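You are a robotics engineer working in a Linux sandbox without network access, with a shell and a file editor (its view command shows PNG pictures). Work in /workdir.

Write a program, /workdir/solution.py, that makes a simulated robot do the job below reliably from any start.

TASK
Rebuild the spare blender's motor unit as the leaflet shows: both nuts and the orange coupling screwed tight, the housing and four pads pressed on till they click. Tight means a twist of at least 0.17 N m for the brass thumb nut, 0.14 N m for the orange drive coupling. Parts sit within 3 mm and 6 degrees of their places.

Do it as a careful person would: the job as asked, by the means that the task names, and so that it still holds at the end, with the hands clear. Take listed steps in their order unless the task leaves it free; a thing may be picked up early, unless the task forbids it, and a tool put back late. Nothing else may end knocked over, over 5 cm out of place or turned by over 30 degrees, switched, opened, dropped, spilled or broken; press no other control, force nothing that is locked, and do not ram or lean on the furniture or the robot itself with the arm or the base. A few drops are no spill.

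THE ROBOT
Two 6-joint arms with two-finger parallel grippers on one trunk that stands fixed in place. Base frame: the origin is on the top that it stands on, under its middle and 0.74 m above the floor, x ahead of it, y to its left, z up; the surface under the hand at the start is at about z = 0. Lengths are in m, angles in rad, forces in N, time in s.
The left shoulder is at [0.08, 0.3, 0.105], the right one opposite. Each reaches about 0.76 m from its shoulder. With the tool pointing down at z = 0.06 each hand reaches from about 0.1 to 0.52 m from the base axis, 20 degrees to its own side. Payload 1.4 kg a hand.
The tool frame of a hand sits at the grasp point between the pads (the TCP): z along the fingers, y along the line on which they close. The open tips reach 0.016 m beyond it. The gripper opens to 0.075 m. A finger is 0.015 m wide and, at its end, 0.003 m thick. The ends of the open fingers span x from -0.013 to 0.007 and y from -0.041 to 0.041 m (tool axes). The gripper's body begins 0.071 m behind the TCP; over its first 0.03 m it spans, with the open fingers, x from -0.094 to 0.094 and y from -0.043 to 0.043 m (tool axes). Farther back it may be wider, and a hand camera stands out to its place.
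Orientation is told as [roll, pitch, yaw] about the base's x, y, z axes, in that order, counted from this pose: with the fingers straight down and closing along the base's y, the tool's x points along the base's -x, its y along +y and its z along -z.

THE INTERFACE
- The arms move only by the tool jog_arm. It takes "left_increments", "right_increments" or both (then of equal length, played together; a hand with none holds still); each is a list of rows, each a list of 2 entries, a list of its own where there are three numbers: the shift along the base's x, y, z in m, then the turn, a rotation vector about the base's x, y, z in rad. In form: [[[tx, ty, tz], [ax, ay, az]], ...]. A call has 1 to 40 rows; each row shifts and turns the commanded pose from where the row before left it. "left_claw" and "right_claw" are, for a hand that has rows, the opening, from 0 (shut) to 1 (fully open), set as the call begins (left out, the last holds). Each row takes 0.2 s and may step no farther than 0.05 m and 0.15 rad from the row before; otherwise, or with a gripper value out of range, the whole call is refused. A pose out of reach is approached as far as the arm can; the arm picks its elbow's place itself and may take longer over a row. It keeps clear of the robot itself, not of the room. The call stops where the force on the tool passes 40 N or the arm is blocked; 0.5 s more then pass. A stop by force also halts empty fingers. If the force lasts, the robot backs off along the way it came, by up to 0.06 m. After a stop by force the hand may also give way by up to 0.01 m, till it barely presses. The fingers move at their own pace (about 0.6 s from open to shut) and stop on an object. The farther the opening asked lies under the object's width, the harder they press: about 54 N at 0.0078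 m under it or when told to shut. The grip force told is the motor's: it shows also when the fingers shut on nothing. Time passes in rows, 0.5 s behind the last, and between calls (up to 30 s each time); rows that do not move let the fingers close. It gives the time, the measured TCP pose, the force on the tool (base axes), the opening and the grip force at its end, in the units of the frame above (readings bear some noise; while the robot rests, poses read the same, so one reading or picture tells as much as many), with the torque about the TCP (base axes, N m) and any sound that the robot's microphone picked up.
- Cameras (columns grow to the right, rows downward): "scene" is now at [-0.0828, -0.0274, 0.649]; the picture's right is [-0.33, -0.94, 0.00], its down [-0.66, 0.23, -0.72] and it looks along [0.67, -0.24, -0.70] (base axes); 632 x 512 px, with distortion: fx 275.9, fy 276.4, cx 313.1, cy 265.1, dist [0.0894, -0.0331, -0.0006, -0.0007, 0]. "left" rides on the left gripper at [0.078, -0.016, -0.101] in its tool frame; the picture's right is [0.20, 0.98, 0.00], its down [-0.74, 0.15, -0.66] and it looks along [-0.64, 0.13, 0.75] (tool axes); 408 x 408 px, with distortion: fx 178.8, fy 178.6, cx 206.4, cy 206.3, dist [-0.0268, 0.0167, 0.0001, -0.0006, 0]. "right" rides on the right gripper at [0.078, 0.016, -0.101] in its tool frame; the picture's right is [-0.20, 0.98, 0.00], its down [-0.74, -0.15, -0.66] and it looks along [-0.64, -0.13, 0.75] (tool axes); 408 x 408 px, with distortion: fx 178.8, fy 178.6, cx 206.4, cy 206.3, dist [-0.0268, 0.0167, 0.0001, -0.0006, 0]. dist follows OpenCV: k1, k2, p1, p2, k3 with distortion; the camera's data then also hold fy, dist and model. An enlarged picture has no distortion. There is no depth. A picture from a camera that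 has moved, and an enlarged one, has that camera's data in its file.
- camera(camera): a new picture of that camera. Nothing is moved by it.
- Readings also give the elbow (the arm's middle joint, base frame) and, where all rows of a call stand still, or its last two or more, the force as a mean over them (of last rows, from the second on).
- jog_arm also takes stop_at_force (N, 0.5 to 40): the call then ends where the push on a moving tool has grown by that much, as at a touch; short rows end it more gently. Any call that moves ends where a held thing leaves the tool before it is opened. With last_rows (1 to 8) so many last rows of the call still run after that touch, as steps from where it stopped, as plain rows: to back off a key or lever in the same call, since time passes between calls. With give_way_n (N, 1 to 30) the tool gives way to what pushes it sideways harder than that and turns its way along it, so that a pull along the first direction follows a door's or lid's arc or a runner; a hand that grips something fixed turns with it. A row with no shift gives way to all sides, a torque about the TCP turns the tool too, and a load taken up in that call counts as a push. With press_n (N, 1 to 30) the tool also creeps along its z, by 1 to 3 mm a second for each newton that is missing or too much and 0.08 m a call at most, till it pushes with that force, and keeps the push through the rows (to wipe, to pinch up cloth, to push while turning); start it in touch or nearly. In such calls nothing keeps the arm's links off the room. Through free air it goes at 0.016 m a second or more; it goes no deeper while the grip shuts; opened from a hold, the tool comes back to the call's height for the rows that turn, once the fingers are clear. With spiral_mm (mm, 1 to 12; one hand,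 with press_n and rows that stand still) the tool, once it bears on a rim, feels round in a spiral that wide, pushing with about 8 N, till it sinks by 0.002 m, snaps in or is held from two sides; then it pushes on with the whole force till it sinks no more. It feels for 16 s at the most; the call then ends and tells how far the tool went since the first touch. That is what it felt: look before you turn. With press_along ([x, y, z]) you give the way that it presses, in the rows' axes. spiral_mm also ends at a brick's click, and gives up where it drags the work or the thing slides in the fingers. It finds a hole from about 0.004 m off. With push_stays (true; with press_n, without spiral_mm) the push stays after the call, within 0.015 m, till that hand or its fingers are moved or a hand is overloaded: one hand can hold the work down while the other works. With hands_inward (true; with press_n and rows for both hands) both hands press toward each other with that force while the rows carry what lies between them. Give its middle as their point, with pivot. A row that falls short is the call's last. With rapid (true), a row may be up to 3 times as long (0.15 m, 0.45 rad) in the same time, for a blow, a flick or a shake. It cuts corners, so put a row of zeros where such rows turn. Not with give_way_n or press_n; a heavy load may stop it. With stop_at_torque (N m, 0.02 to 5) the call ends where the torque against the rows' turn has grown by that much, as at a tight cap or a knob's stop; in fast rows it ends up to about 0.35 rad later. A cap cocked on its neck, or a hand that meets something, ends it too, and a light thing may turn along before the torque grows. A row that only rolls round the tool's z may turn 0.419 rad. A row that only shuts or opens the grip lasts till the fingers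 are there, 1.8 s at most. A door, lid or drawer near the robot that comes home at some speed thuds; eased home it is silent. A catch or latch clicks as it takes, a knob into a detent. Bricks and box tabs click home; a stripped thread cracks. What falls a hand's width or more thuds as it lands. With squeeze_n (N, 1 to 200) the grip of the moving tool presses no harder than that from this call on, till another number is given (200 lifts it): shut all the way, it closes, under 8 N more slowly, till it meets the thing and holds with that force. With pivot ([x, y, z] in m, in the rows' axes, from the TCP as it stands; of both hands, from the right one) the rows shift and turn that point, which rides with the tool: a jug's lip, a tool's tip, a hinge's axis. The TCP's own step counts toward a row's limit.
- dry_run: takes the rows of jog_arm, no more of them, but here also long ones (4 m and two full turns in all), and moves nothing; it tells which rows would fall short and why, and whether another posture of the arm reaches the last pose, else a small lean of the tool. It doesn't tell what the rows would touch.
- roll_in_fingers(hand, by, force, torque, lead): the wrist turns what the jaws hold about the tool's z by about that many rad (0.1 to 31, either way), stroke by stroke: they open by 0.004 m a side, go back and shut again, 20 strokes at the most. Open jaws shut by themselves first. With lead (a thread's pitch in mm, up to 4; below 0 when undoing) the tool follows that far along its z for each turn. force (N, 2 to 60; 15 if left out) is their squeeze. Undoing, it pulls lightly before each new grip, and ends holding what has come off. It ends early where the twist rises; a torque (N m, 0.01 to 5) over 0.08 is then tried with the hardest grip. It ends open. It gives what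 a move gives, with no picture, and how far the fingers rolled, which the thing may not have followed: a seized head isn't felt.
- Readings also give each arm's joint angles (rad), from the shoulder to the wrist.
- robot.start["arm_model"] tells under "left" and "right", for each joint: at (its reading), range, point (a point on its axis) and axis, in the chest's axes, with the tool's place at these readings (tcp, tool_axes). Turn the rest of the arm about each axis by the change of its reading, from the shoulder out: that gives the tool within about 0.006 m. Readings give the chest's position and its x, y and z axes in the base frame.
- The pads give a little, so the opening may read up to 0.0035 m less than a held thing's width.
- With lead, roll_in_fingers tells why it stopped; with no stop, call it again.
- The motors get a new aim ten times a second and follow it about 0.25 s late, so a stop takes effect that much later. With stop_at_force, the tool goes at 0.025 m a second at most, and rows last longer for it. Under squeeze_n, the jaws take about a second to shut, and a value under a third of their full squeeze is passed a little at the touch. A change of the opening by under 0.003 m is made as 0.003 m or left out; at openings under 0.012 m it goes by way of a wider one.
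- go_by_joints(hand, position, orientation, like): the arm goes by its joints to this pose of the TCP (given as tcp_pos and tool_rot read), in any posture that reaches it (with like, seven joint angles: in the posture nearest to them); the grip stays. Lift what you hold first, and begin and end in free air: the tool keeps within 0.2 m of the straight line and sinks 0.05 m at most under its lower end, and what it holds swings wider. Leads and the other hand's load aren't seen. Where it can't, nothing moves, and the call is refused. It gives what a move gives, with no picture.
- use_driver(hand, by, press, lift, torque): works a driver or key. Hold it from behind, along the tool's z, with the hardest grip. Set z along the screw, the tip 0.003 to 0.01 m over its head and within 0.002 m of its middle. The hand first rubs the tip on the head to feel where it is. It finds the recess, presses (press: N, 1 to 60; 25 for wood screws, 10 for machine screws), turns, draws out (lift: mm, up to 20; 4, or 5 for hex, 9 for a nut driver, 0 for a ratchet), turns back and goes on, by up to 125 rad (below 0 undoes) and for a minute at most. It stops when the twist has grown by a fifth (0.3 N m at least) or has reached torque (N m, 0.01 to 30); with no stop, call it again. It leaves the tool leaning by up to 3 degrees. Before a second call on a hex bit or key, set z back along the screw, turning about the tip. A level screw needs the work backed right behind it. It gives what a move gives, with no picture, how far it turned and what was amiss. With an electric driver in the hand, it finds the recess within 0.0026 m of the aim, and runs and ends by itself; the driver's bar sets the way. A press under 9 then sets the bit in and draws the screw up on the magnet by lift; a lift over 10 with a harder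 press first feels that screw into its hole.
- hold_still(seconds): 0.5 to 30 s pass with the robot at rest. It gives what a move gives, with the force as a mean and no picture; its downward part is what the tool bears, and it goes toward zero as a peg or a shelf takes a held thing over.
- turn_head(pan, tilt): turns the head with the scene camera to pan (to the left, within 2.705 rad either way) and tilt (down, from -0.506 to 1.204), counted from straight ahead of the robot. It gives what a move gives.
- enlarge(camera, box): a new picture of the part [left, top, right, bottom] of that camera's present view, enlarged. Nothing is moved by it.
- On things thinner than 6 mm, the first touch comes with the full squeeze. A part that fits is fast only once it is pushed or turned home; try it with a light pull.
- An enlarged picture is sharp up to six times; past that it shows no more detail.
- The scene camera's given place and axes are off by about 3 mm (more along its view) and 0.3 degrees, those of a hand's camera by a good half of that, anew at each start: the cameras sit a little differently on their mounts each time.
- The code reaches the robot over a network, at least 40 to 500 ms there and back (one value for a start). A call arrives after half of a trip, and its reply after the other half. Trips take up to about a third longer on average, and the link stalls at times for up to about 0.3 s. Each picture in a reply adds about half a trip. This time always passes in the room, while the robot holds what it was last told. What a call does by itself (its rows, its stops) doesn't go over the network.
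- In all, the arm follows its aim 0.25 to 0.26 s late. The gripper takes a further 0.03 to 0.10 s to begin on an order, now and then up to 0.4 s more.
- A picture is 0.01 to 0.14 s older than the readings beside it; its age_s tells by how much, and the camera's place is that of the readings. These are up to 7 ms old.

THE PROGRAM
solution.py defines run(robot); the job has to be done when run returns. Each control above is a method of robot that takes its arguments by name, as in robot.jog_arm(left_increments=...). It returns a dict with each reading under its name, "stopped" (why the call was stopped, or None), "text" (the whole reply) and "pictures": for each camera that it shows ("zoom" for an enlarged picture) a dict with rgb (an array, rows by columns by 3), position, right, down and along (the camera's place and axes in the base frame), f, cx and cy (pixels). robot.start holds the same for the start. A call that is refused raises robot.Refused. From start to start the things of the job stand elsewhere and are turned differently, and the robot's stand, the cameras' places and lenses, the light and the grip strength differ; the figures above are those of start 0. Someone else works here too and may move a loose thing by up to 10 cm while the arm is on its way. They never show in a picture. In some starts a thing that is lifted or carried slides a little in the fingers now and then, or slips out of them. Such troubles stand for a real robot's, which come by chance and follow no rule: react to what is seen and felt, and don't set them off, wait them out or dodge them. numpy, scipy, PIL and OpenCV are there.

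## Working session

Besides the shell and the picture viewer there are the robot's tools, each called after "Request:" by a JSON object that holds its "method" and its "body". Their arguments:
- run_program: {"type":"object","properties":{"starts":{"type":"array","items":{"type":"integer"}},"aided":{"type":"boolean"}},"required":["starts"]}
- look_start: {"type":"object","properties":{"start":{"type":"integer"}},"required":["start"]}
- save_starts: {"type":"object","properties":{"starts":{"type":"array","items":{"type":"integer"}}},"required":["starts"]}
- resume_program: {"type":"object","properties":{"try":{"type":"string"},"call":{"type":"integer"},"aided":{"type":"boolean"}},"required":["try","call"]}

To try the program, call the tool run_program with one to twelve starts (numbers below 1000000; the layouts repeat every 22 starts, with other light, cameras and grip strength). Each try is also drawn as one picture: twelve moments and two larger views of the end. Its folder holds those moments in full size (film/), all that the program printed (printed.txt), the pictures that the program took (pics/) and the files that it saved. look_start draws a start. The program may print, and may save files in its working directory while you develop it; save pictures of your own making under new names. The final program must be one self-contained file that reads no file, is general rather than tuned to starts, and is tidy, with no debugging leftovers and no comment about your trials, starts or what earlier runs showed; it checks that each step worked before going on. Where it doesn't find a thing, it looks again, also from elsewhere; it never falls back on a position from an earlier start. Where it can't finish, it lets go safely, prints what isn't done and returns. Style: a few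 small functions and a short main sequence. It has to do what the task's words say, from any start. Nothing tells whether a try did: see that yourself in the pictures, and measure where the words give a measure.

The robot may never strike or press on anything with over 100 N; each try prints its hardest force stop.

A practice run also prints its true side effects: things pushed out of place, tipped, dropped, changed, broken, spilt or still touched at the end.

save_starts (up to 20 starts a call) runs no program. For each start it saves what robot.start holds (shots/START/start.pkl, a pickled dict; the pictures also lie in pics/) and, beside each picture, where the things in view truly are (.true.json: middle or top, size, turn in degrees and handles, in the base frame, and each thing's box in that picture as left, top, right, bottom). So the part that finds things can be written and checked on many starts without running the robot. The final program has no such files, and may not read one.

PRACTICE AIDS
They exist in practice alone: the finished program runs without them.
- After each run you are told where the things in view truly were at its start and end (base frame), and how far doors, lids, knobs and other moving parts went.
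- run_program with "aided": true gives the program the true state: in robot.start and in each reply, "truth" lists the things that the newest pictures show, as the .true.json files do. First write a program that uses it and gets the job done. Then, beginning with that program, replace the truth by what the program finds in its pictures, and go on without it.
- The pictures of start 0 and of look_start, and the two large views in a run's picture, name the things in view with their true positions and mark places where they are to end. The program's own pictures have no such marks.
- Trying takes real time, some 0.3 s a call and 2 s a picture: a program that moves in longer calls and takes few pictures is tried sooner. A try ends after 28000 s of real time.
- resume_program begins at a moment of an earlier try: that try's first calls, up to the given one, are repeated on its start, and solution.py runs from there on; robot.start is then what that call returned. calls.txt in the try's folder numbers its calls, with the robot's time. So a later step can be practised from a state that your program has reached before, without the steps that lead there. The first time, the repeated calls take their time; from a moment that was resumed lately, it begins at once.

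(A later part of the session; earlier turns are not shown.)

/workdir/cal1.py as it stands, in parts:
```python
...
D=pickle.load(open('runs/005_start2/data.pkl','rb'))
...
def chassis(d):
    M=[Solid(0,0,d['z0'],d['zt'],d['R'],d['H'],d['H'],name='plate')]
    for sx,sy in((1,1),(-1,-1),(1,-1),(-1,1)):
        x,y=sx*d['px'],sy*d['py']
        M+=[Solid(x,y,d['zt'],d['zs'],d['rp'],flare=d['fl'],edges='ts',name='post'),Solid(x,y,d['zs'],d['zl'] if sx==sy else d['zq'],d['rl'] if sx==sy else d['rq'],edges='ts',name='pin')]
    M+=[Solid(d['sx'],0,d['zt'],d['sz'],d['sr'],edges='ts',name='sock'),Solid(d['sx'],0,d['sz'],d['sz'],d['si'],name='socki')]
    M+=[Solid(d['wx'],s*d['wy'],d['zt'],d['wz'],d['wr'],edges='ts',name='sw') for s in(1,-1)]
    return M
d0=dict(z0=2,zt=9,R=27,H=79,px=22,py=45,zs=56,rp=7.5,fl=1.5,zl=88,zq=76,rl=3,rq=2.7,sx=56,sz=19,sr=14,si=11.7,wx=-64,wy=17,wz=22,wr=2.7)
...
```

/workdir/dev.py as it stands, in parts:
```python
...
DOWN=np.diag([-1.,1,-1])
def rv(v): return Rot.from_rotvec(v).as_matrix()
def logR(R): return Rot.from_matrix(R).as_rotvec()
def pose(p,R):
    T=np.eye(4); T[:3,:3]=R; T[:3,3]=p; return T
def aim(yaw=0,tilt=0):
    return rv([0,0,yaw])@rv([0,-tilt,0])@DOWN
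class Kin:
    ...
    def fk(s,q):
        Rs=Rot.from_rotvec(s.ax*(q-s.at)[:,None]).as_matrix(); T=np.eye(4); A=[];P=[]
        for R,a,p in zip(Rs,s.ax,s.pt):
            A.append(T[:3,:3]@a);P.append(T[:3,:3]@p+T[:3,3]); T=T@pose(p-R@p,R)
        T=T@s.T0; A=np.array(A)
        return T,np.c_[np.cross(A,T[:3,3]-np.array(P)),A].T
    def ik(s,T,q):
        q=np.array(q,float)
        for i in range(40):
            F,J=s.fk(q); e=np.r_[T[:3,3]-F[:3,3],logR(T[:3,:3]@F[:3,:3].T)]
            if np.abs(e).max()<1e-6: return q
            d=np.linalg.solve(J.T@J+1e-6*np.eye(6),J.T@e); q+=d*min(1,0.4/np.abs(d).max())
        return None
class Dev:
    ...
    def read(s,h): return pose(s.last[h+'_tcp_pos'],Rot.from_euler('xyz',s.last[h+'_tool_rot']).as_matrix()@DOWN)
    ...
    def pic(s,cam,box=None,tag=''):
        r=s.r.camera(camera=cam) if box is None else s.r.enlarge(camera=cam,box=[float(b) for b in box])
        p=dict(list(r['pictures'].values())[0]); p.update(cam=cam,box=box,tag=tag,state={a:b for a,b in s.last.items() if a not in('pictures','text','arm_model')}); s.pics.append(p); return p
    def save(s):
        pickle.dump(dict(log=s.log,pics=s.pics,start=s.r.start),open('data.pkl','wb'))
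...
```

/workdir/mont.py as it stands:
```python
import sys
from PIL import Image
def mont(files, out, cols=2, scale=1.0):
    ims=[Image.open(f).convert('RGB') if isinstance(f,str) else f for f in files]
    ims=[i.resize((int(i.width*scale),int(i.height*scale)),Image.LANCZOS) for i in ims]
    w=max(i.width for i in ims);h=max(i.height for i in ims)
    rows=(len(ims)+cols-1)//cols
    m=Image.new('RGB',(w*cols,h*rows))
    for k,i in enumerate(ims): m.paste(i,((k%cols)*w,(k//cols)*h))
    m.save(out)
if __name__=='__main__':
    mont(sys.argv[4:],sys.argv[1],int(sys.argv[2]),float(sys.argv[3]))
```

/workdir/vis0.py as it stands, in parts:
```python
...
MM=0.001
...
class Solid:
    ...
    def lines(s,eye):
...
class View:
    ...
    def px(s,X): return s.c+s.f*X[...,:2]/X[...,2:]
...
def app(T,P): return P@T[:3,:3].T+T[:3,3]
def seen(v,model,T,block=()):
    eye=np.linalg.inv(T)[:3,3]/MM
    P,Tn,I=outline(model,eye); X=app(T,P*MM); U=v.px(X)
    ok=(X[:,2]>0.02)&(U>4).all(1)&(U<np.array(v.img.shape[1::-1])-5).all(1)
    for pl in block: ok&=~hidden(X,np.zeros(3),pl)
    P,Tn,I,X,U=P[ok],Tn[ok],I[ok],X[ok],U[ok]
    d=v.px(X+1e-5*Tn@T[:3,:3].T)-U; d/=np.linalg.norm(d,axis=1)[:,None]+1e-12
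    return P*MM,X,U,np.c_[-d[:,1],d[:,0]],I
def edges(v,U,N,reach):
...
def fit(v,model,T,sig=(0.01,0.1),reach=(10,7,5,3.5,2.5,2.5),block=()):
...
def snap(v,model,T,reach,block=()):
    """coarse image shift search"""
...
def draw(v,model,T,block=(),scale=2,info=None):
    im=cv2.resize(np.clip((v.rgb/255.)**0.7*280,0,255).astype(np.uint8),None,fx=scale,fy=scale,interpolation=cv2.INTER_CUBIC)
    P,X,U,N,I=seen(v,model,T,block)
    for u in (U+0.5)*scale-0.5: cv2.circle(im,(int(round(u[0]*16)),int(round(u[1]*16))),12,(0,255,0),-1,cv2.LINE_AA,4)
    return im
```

View /tmp/a.png

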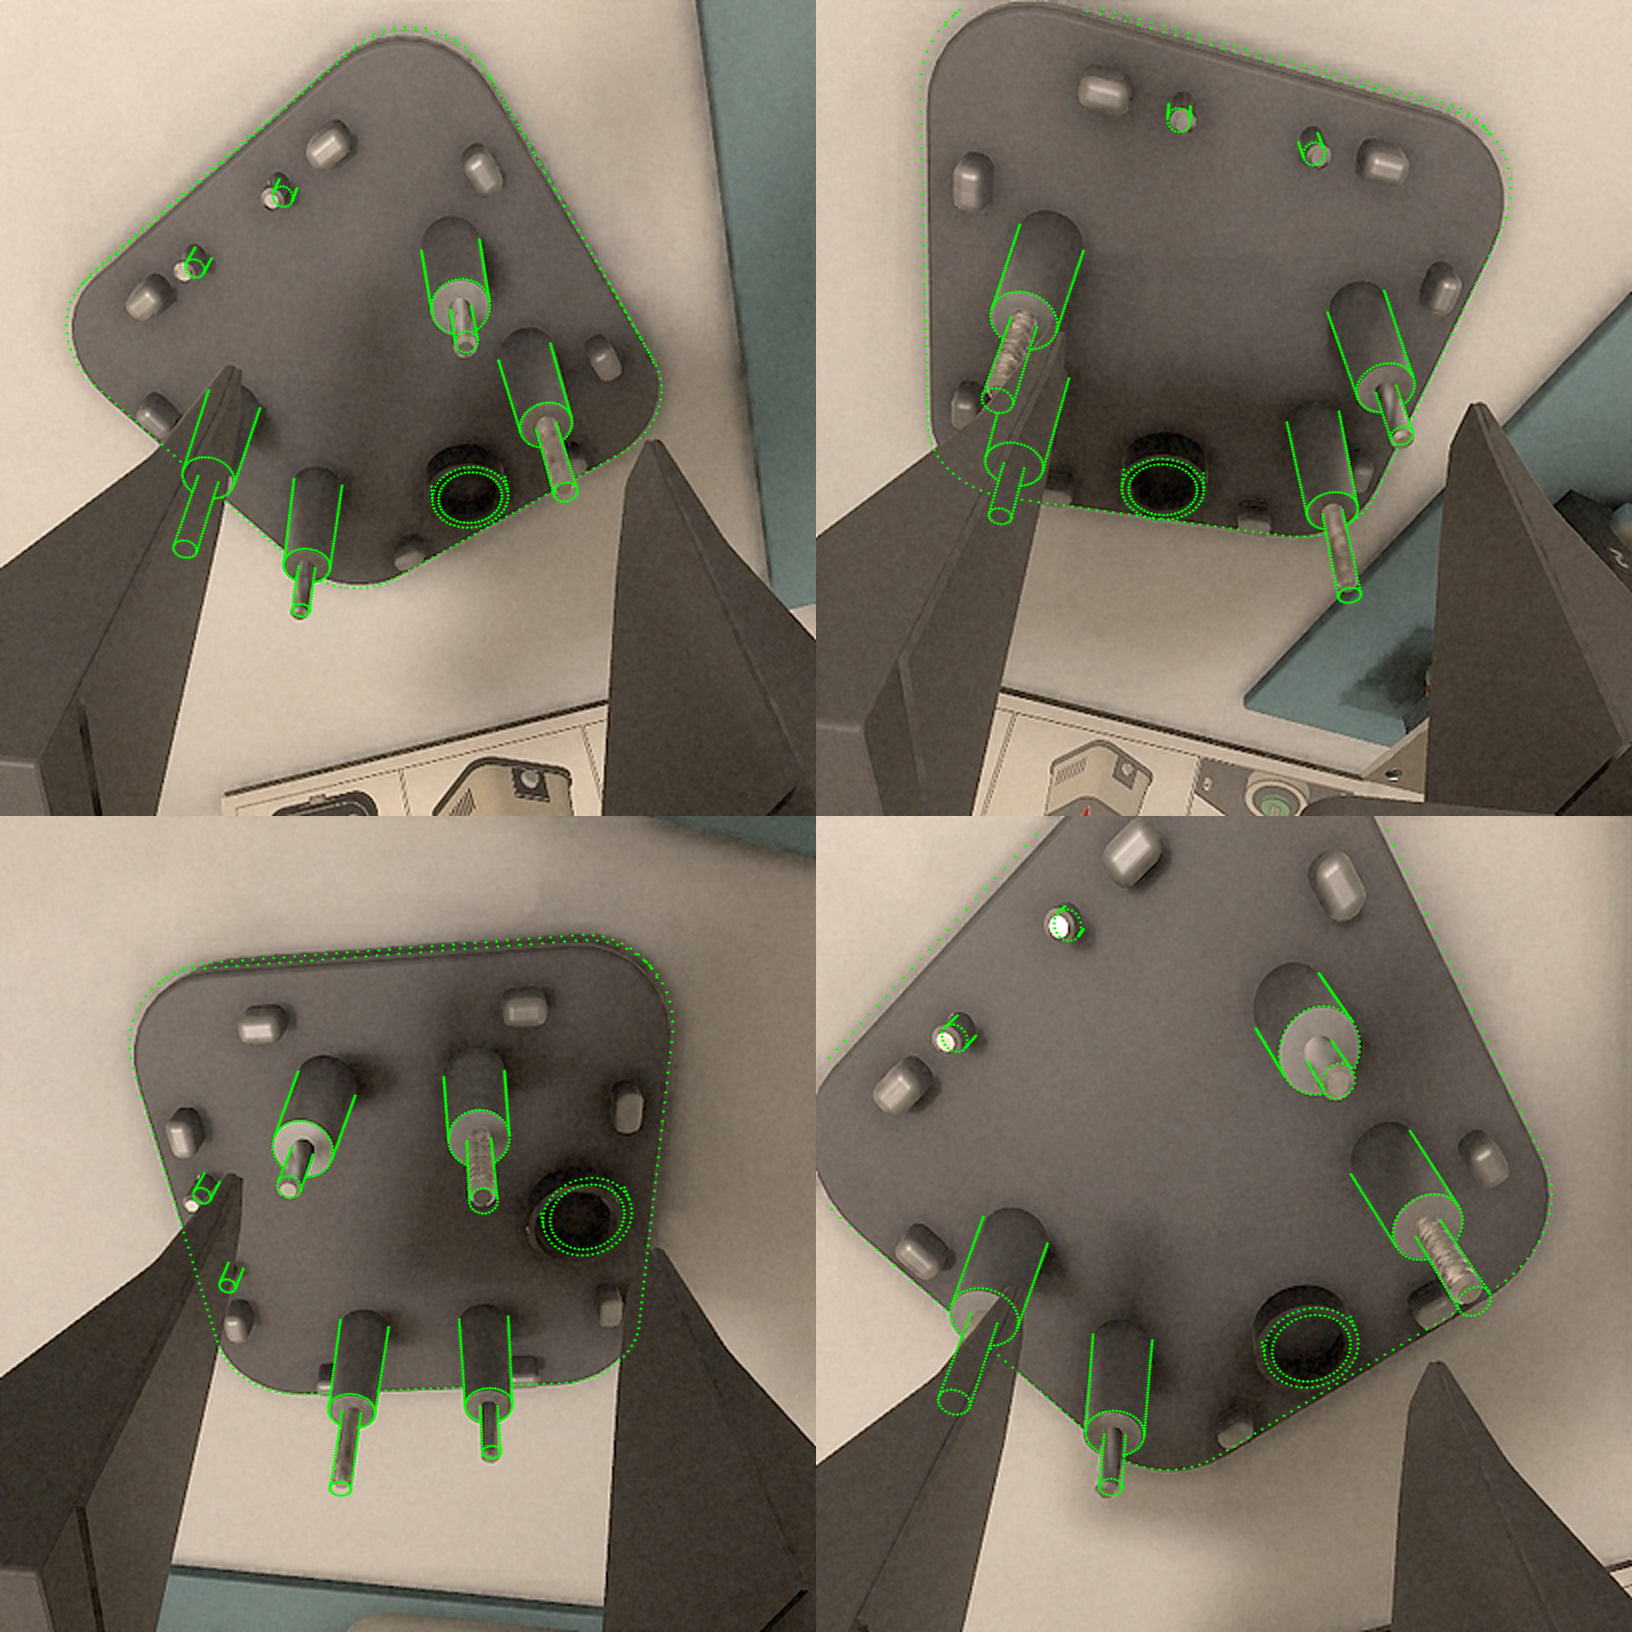

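```bash
cd /workdir; cat > calib.py <<'EOF'
import numpy as np
from vis0 import *
def allpts(model,eye):
    return np.vstack([p for s in model for p,t,k in s.lines(eye)])
def calib(make,d,free,views,Ts,reach=(10,8,6,5,4,3,2.5,2.5),blocks=None,sig=None,ps=3.0):
    """joint fit of shape numbers and poses"""
    from scipy.spatial import cKDTree
    d=dict(d); Ts=[T.copy() for T in Ts]; n=len(free); m=len(views); Ts0=[T.copy() for T in Ts]
    for R in reach:
        M=make(d); Md=[[make({**d,k:d[k]+e}) for e in(1e-3,-1e-3)] for k in free]; data=[]
        for i,(v,T) in enumerate(zip(views,Ts)):
            P,X,U,N,I=seen(v,M,T,blocks[i] if blocks else ()); off,g=edges(v,U,N,R*(getattr(v,'k',1))); eye=np.linalg.inv(T)[:3,3]/MM
            A0=allpts(M,eye); idx=cKDTree(A0).query(P/MM)[1]; dP=np.zeros((n,)+P.shape)
            for j in range(n):
                for e,Mm in zip((1e-3,-1e-3),Md[j]):
                    A1=allpts(Mm,eye)
                    if A1.shape==A0.shape and np.abs(A1-A0).max()<0.02: dP[j]=(A1-A0)[idx]/e*MM; break
            data.append([P,U+off[:,None]*N,N,np.clip((g-0.08)/0.25,0,1),dP])
        tot=np.zeros(n)
        for it in range(4):
            H=np.zeros((n+6*m,n+6*m)); b=np.zeros(n+6*m); H[:n,:n]=np.eye(n)/ps**2; b[:n]=-tot/ps**2; rms=[]
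            for i,(v,T,(P,Q,N,w0,dP)) in enumerate(zip(views,Ts,data)):
                P=P+np.einsum('j,jab->ab',tot,dP); X=app(T,P); r=((Q-v.px(X))*N).sum(1)
                A=np.c_[N,-(N*X[:,:2]).sum(1)/X[:,2]]*v.f/X[:,2:]@T[:3,:3]
                J=np.zeros((len(r),n+6*m)); J[:,:n]=np.einsum('ab,jab->aj',A,dP); J[:,n+6*i:n+6*i+6]=np.c_[A,np.cross(P,A)]
                w=w0/(1+(r/(R*(0.5 if it<2 else 0.25)))**2)**2; H+=J.T@(J*w[:,None]); b+=J.T@(w*r); rms.append((round(np.sqrt((w*r*r).sum()/w.sum()),2),round(np.mean((abs(r)<1)*(w0>0.2)),2)))
                W0=1/np.array(sig if sig is not None else [.02]*3+[.2]*3)**2; E=np.linalg.inv(Ts0[i])@T; sl=slice(n+6*i,n+6*i+6)
                H[sl,sl]+=np.diag(W0); b[sl]-=W0*np.r_[E[:3,3],logR(E[:3,:3])]
            x=np.linalg.solve(H,b); tot+=x[:n]
            for i in range(m): e=x[n+6*i:n+6*i+6]; Ts[i]=Ts[i]@pose(e[:3],rv(e[3:]))
        for k,t in zip(free,tot): d[k]+=t
    sd=np.sqrt(np.diag(np.linalg.inv(H)))[:n]*0.5
    print(' '.join(f'{k}={d[k]:.2f}({s:.2f})' for k,s in zip(free,sd))); print([(float(a),float(b)) for a,b in rms])
    return d,Ts
EOF
cat > cal2.py <<'EOF'
from cal1 import *
from calib import calib
d0.update(px=22.5,py=46,wx=-66,sr=14.5,si=12,sx=55,zl=88,zq=79,zs=58,zt=10,wz=24,sz=21)
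M=chassis(d0); W=pose([0.348,0.065,0],rv([0,0,np.radians(15)])); V=[];Ts=[]
for k in['chassis','chz0','chz1','chz2','chz3']:
    v=View(P[k]); T=np.linalg.inv(v.T)@W
    T=snap(v,M,T,60); T,i=fit(v,M,T,reach=(14,10,7,5)); V.append(v);Ts.append(T)
d,Ts=calib(chassis,d0,[k for k in d0 if k not in('H','zl')],V,Ts)
for v,T in zip(V,Ts):
    C=W@np.linalg.inv(T); print(np.round((C[:3,3]-v.T[:3,3])*1000,1),np.round(np.degrees(logR(C[:3,:3]@v.T[:3,:3].T)),2))
M=chassis(d)
a=Image.fromarray(draw(V[0],M,Ts[0],scale=2)).crop((200,280,1060,1022)); b=Image.fromarray(draw(V[3],M,Ts[3]))
mont([a,b,Image.fromarray((255*(P['ch0']['rgb']/255)**0.6).astype('uint8')).crop((40,130,380,408)).resize((850,695),Image.BICUBIC),Image.fromarray((255*(P['housing']['rgb']/255)**0.6).astype('uint8')) if 0 else Image.fromarray((255*([p for p in D['pics'] if p['tag']=='housing'][-1]['rgb']/255)**0.6).astype('uint8')).crop((40,130,380,408)).resize((850,695),Image.BICUBIC)],'/tmp/a.png',2)
for c in('left','right'):
    p=D['start']['pictures'][c]; print({k:v for k,v in p.items() if k!='rgb'})
EOF
time python3 cal2.py
```

```text
z0=3.33(0.10) zt=14.53(0.07) R=30.20(0.09) px=22.17(0.01) py=46.26(0.01) zs=59.28(0.06) rp=7.55(0.01) fl=1.51(0.02) zq=80.35(0.07) rl=3.01(0.01) rq=2.78(0.01) sx=52.89(0.06) sz=24.61(0.10) sr=13.99(0.03) si=11.41(0.03) wx=-66.74(0.03) wy=17.38(0.03) wz=29.55(0.12) wr=2.47(0.02)
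[(0.23, 0.89), (0.25, 0.71), (0.27, 0.76), (0.25, 0.82), (0.24, 0.79)]
[-2.1 -2.9  6.4] [ 0.1  -0.45 -0.32]
[ 0.6 -0.6  4. ] [2.35 1.03 2.01]
[ 6.3 -1.8 -1.1] [2.71 1.12 1.73]
[-1.8  4.2  5.8] [2.62 1.24 1.58]
[-0.1 -1.4  3.7] [2.44 0.94 1.53]
{'position': array([0.322 , 0.2796, 0.2181]), 'right': array([-0.206 ,  0.9786, -0.005 ]), 'down': array([0.7472, 0.1605, 0.6449]), 'along': array([ 0.6319,  0.1291, -0.7642]), 'f': 178.8, 'cx': 206.4, 'cy': 206.3, 'fy': 178.6, 'dist': array([-0.0268,  0.0167,  0.0001, -0.0006,  0.    ]), 'model': 'radial', 'age_s': 0.034}
{'position': array([ 0.3192, -0.2813,  0.2316]), 'right': array([0.207 , 0.9784, 0.0054]), 'down': array([ 0.7389, -0.16  ,  0.6545]), 'along': array([ 0.6413, -0.1314, -0.756 ]), 'f': 178.8, 'cx': 206.4, 'cy': 206.3, 'fy': 178.6, 'dist': array([-0.0268,  0.0167,  0.0001, -0.0006,  0.    ]), 'model': 'radial', 'age_s': 0.038}
real	0m21.592s
user	0m22.307s
sys	0m0.471s
```

View /tmp/a.png

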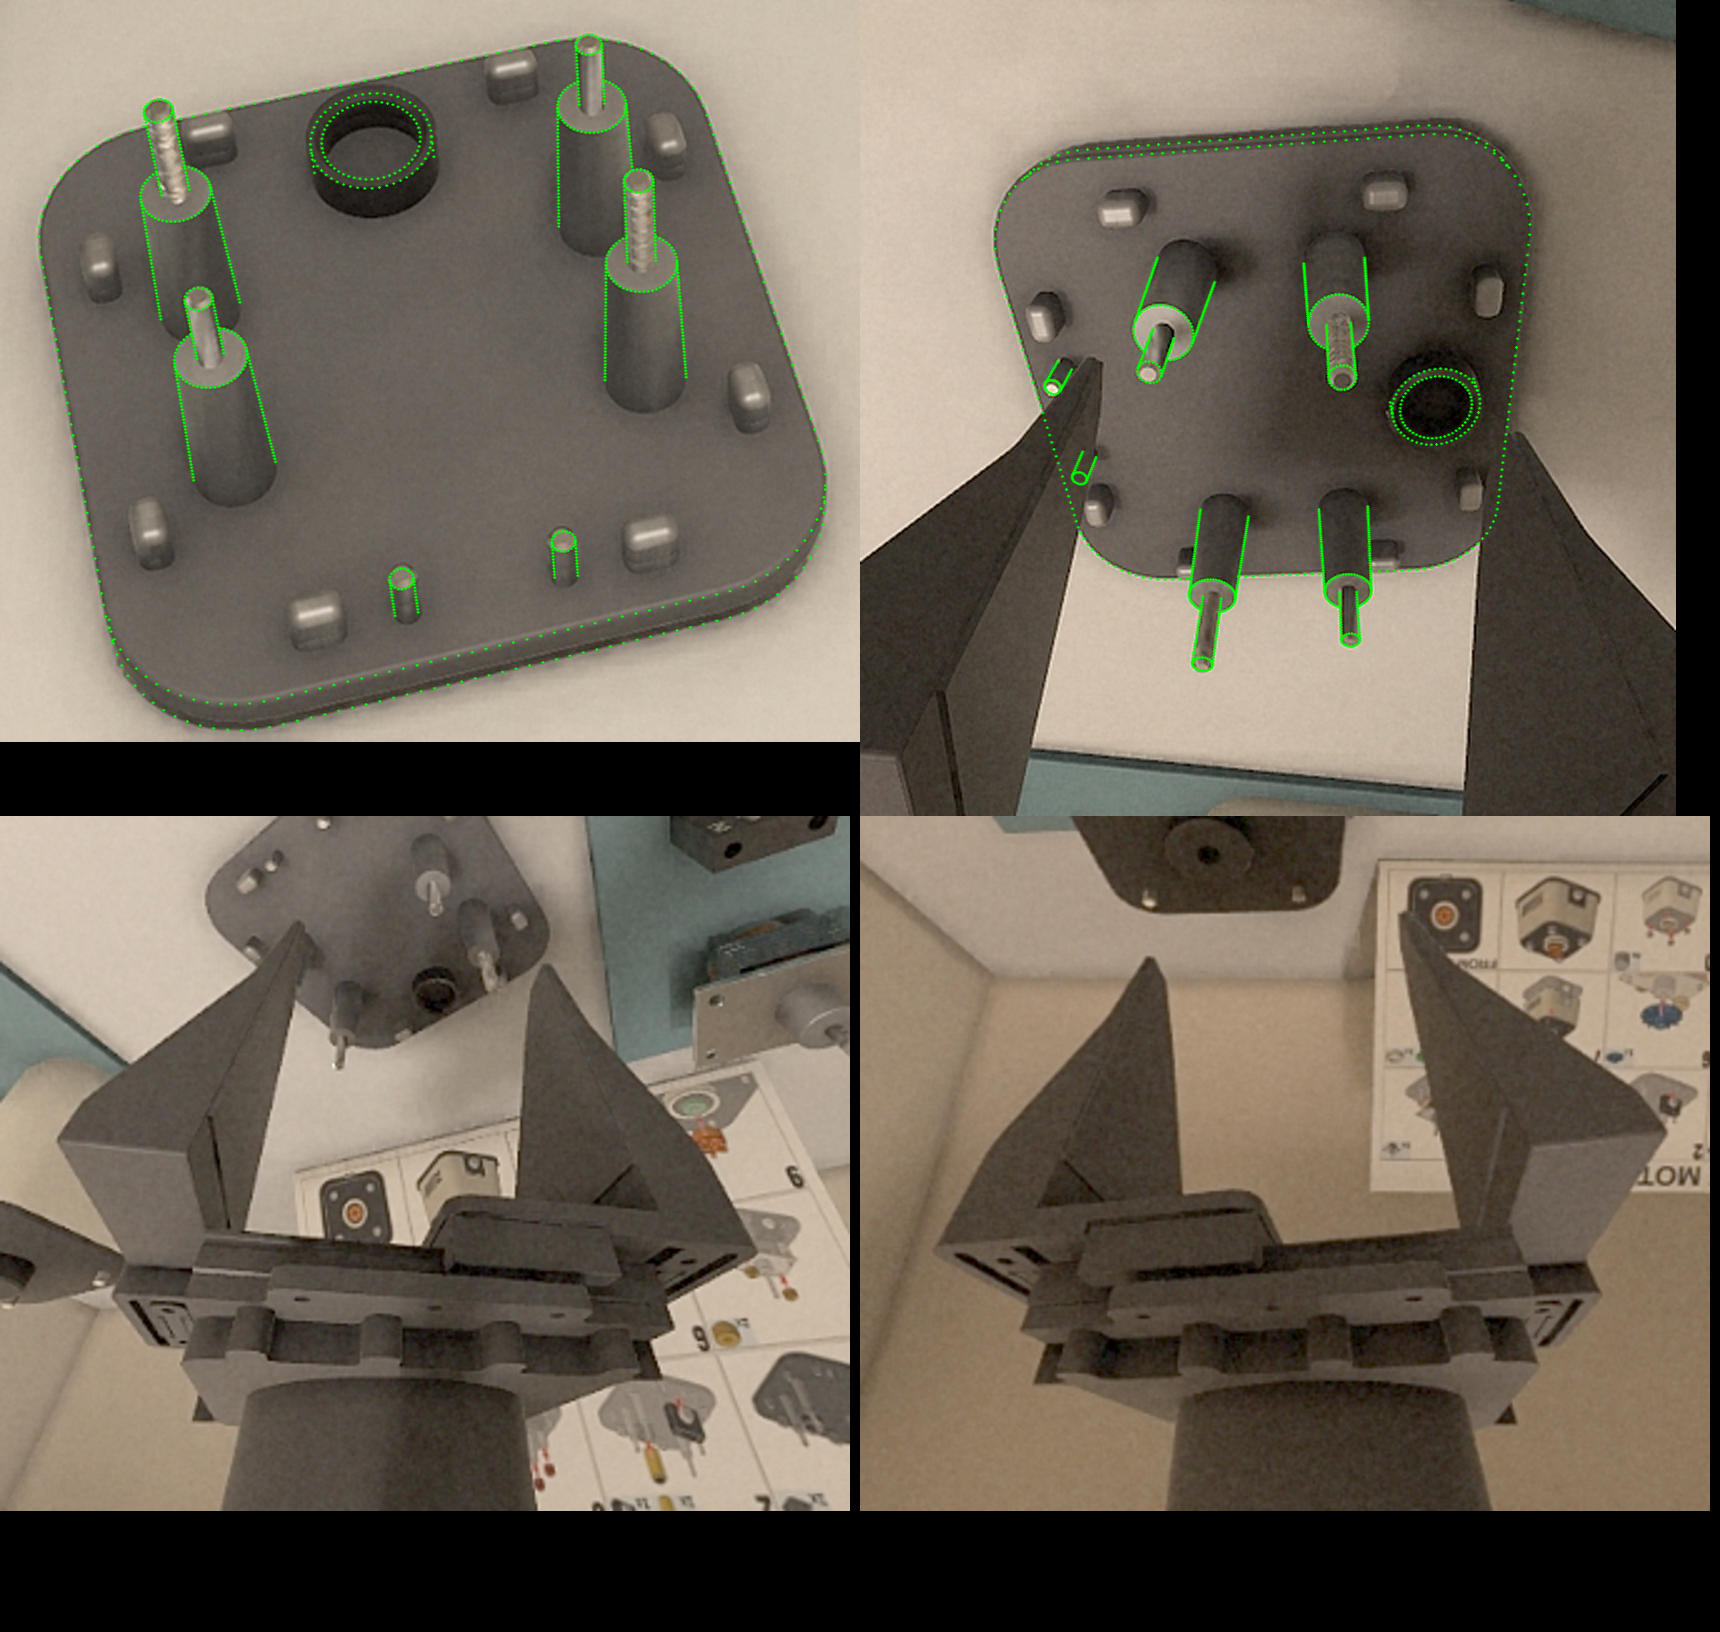

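```bash
cd /workdir
cat > cal3.py <<'EOF'
from cal1 import *
from dev import *
import cv2
p=P['ch0']; st=p['state']; Tt=pose(st['left_tcp_pos'],Rot.from_euler('xyz',st['left_tool_rot']).as_matrix()@DOWN)
C=np.linalg.inv(Tt)@View(p).T; print(np.round(C,4))
K=np.array([[p['f'],0,p['cx']],[0,p['fy'],p['cy']],[0,0,1]])
def ray(u,v):
    u=(u+.5)/2.5+40-.5; v=(v-816+.5)/2.5+130-.5
    return C[:3,:3]@np.r_[cv2.undistortPoints(np.array([[[u,v]]],float),K,p['dist'])[0,0],1]
def on(u,v,ax,val):
    d=ray(u,v); return np.round((C[:3,3]+d*(val-C[ax,3])/d[ax])*1000,1)
for n,u,v in[('tip',300,922),('tip2',306,932),('near',290,945),('far1',299,985),('far2',247,1230),('knee',187,1150),('up',205,1235),('pad',210,1115)]: print('L',n,on(u,v,1,-0.0375))
for n,u,v in[('tip',546,964),('far0',535,985),('far1',528,1010),('far2',518,1195),('near',605,1075),('pad',633,1165),('knee',655,1210)]: print('R',n,on(u,v,1,0.0375))
k=on(187,1150,1,-0.0375)/1000
print('outer knee',on(58,1140,0,k[0]),on(58,1140,2,k[2]),on(78,1100,2,k[2]),on(121,1265,0,k[0]), on(755,1245,0,k[0]))
for n,u,v in[('c',195,1262),('c',672,1325),('c',182,1360),('c',640,1345)]: print(n,on(u,v,2,-0.075),on(u,v,2,-0.085))
EOF
python3 cal3.py
cat > cal4.py <<'EOF'
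from cal1 import *
from calib import calib
import sys
def go(name,make,d,free,tags,c,yaw,fixrot=True):
    W=pose(c,rv([0,0,np.radians(yaw+90)])); M=make(d); V=[];Ts=[]
    for k in tags:
        v=View(P[k]); T=np.linalg.inv(v.T)@W
        if P[k]['cam']=='left': T=np.linalg.inv(pose(v.T[:3,3]+[0,0,.003],rv(np.radians([2.4,1.1,1.6]))@v.T[:3,:3]))@W
        T=snap(v,M,T,110 if P[k]['cam']!='scene' else 30); T,i=fit(v,M,T,sig=(0.01,0.03),reach=(14,10,7,5)); V.append(v);Ts.append(T)
    print(name,end=': '); d,Ts=calib(make,d,free,V,Ts,sig=[.01]*3+[.01]*3); M=make(d); out=[]
    for v,T in zip(V,Ts):
        U=seen(v,M,T)[2]*2; c=(U.max(0)+U.min(0))/2; h=(U.max(0)-U.min(0)).max()/2+25
        out.append(Image.fromarray(draw(v,M,T)).crop((c[0]-h,c[1]-h,c[0]+h,c[1]+h)).resize((400,400),Image.LANCZOS))
    return out
ring=lambda d:[Solid(0,0,0,d['h'],d['r']),Solid(0,0,d['h'],d['h'],d['i'])]
ims=[]
ims+=go('mount',ring,dict(h=10,r=9,i=3.4),['h','i'],['mountz'],[.265,.4,.008],-90)
ims+=go('nut',ring,dict(h=14,r=11.3,i=3.3),['h','i'],['nutz'],[.35,.44,.008],-90)
ims+=go('cap',ring,dict(h=42,r=11,i=8),['h','i'],['capacitorz','block'],[.35,.33,.008],-90)
ims+=go('fan',lambda d:[Solid(0,0,0,d['t'],29),Solid(0,0,0,d['h'],d['r'],edges='ts'),Solid(0,0,d['h'],d['h'],d['i'])],dict(t=2,h=19,r=9,i=4.2),['t','h','r','i'],['fanz','motor'],[.455,.41,.008],-90)
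ims+=go('block',lambda d:[Solid(0,0,0,d['h'],0,d['hx'],25)]+[Solid(0,s*d['y'],d['h'],d['h'],d['i']) for s in(1,-1)],dict(h=42,hx=8.5,y=17,i=3.4),['h','hx','y','i'],['blockz','block'],[.35,.25,.008],-90)
def motor(d): return [Solid(0,0,d['z']-d['t'],d['z'],0,d['hx'],d['hy']),Solid(0,0,d['z'],d['zh'],d['rh'],edges='ts'),Solid(0,0,d['zh'],128,d['rs'],edges='ts')]+[Solid(a*22,b*46,d['z'],d['z'],d['i']) for a in(1,-1) for b in(1,-1)]
dm=dict(z=53,t=3,hx=32,hy=56,zh=73,rh=14.5,rs=4,i=3.7)
ims+=go('motor',motor,dm,list(dm),['motorz','motor','block'],[.45,.27,.008],-90)
ims+=go('ring',ring,dict(h=12,r=29,i=21.5),['h','i'],['ringz'],[.306,-.249,.008],-87)
ims+=go('washer',ring,dict(h=4,r=14,i=4.4),['h','i'],['washerz'],[.4,-.404,.016],-87)
ims+=go('pad',lambda d:[Solid(0,0,0,d['h'],9)],dict(h=13),['h'],['padz'],[.244,-.208,.008],-87)
ims+=go('coupling',ring,dict(h=12,r=16,i=4.3),['h','i'],['couplingz'],[.316,-.379,.008],-87)
mont(ims,'/tmp/a.png',4)
EOF
python3 cal4.py
```

```text
[[ 0.2027 -0.7382 -0.6434  0.0766]
 [ 0.9792  0.1547  0.1311 -0.0164]
 [ 0.0027 -0.6566  0.7543 -0.101 ]
 [ 0.      0.      0.      1.    ]]
L tip [  1.1 -37.5  18.6]
L tip2 [-10.1 -37.5  30.9]
L near [  2.  -37.5   4.5]
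L far1 [-26.4 -37.5  21.8]
L far2 [-62.3 -37.5 -47.1]
L knee [ 12.8 -37.5 -66. ]
L up [-15.2 -37.5 -66.9]
L pad [  9.2 -37.5 -57.4]
R tip [ 7.5 37.5  9.4]
R far0 [-1.2 37.5 10. ]
R far1 [-9.  37.5  6.7]
R far2 [-40.3  37.5 -39.6]
R near [ 13.1  37.5 -38.9]
R pad [ 11.   37.5 -58.6]
R knee [ 12.1  37.5 -67.4]
outer knee [ 12.8 -54.6 -66.6] [ 11.7 -55.3 -66. ] [ 22.3 -49.8 -66. ] [ 12.8 -39.3 -81.5] [ 12.8  53.  -72. ]
c [ -4.5 -35.1 -75. ] [ 26.6 -27.9 -85. ]
c [-20.4  57.7 -75. ] [ 16.9  29.2 -85. ]
c [-75.3 -46.4 -75. ] [-17.  -34.9 -85. ]
c [-36.7  59.9 -75. ] [  6.8  30.6 -85. ]
mount: h=9.71(0.12) i=3.51(0.04)
[(0.2, 0.87)]
nut: h=11.21(0.17) i=3.39(0.02)
[(0.28, 0.74)]
cap: h=41.89(0.19) i=7.94(0.02)
[(0.18, 0.81), (0.27, 0.92)]
fan: t=2.00(0.07) h=18.52(0.08) r=10.02(0.02) i=4.40(0.03)
[(0.21, 0.86), (0.24, 0.93)]
block: h=42.06(0.17) hx=8.93(0.02) y=17.15(0.03) i=3.60(0.02)
[(0.2, 0.93), (0.18, 0.91)]
motor: z=54.90(0.11) t=3.22(0.05) hx=32.05(0.04) hy=55.88(0.04) zh=74.75(0.11) rh=14.84(0.03) rs=3.82(0.02) i=3.64(0.02)
[(0.22, 0.78), (0.24, 0.94), (0.21, 0.94)]
ring: h=11.53(0.12) i=21.63(0.03)
[(0.29, 0.88)]
washer: h=3.52(0.11) i=4.29(0.03)
[(0.23, 0.87)]
pad: h=13.14(0.18)
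[(0.32, 0.87)]
coupling: h=12.00(0.18) i=4.29(0.02)
[(0.27, 0.89)]
```

View /tmp/a.png

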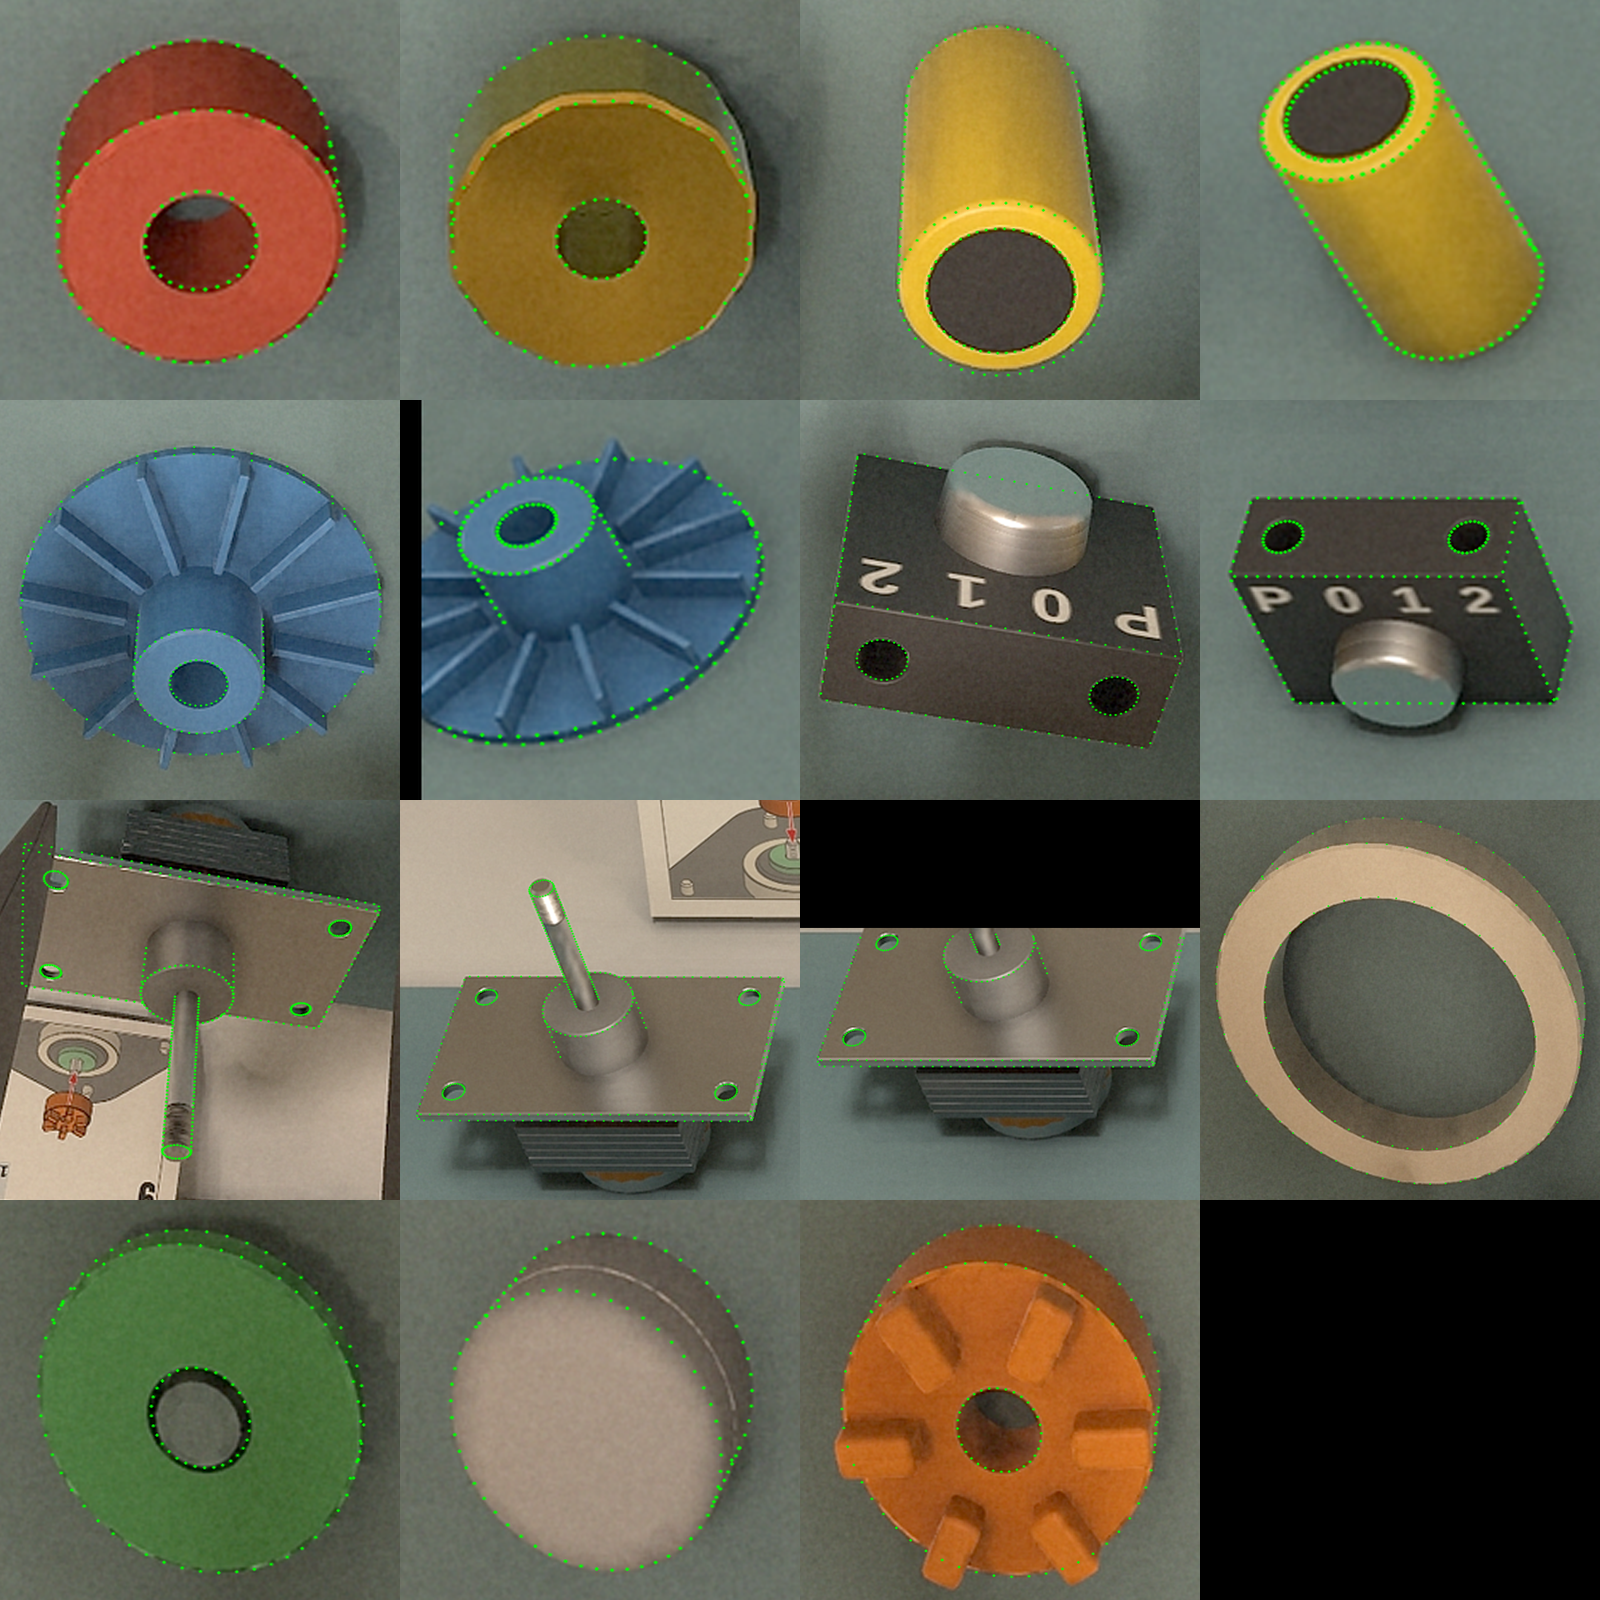

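```bash
cd /workdir
cat > solution.py <<'EOF'
import sys; sys.path.insert(0,'/workdir')
from dev import *
def run(robot):
    D=Dev(robot); tr={}
    for t in robot.start['truth']: tr.setdefault(t['name'].split()[-1],np.array(t['centre']))
    rng=np.random.default_rng(1); c=tr['chassis']
    h='left' if c[1]>0 else 'right'; sg=1 if h=='left' else -1
    p0=robot.start['pictures'][h]; C=np.linalg.inv(D.read(h))@pose(p0['position'],np.c_[p0['right'],p0['down'],p0['along']])
    def zoom(X,half,tag):
        x=np.linalg.inv(D.read(h)@C)@np.r_[X,1]; u=206.3+178.8*x[:2]/x[2]; u=np.clip(u,half,408-half)
        D.pic(h,[u[0]-half,u[1]-half,u[0]+half,u[1]+half],tag); D.pics[-1]['n']=len(D.log)
    try:
        T=D.cmd['left'].copy(); T[2,3]=0.15
        D.go('left',T,pose([0.22,0.29,0.15],DOWN))
        T=D.cmd[h].copy(); T[2,3]=0.15
        D.go(h,T,pose([0.2,sg*0.1,0.06],aim(-sg*0.9)))
        for o in(1,0.6,0.3,0):
            D.go(h,D.cmd[h],claw=o); D.pic(h,[70,120,340,390],'finger'); D.pic(h,[140,140,280,280],'tip')
        T=D.cmd[h].copy(); T[2,3]=0.14
        az=np.arctan2(c[1]-sg*0.3,c[0]-0.06)
        B=pose([c[0]-0.03*np.cos(az),c[1]-0.03*np.sin(az),0.125],aim(az))
        D.go(h,T,B,claw=1); zoom(c,100,'s')
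        for i in range(40):
            d=rng.normal(size=3); d*=rng.choice([0.002,0.005,0.012])/np.linalg.norm(d)
            T=B.copy(); T[:3,3]+=d; T[:3,:3]=rv(rng.normal(size=3)*0.01)@T[:3,:3]
            D.go(h,T,step=rng.choice([0.002,0.04]))
            if i<14: zoom(c,100,'s')
        K=D.kin[h]
        for i in range(12):
            T=B.copy(); T[:3,3]+=rng.normal(size=3)*0.004
            q=K.ik(T,D.q(h)); F=K.fk(q)[0]
            amp=[1,0.8,0.6,0.45,0.3] if i%2 else [1.2,1.05,0.9,0.8,0.7,0.6,0.5,0.4,0.3,0.2]
            D.go(h,*[K.fk(q+np.array([1,1,-1,1,1,1])*a*(-1)**j*np.array([.01,.016,.016,.016,.016,.016]))[0] for j,a in enumerate(amp)],T); D.log[-1]['dither']=len(amp)
        for dy,tilt,r,z in[(0,0,0.06,0.12),(0.8,0,0.04,0.12),(-0.8,0,0.04,0.12),(1.5,0,0.04,0.12),(-1.5,0,0.04,0.12),(0,0.3,0.06,0.14),(0,0.5,0.08,0.2),(0,0.6,0.1,0.27),(0,0.3,0.12,0.15),(0,0,0.13,0.08),(0,0,0.0,0.12),(0.5,0.4,0.1,0.17),(-0.5,0.4,0.1,0.17)]:
            T=D.cmd[h].copy(); T[2,3]=max(T[2,3],0.125); a=az+dy
            E=pose([c[0]-r*np.cos(a),c[1]-r*np.sin(a),z],aim(a,tilt)); E2=E.copy(); E2[2,3]=max(z,0.125)
            D.go(h,T,E2,E)
            if D.last['stopped']: D.cmd[h]=D.read(h)
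            zoom(c,110,'b')
    finally: D.save()
EOF
```

```text
(no output)
```

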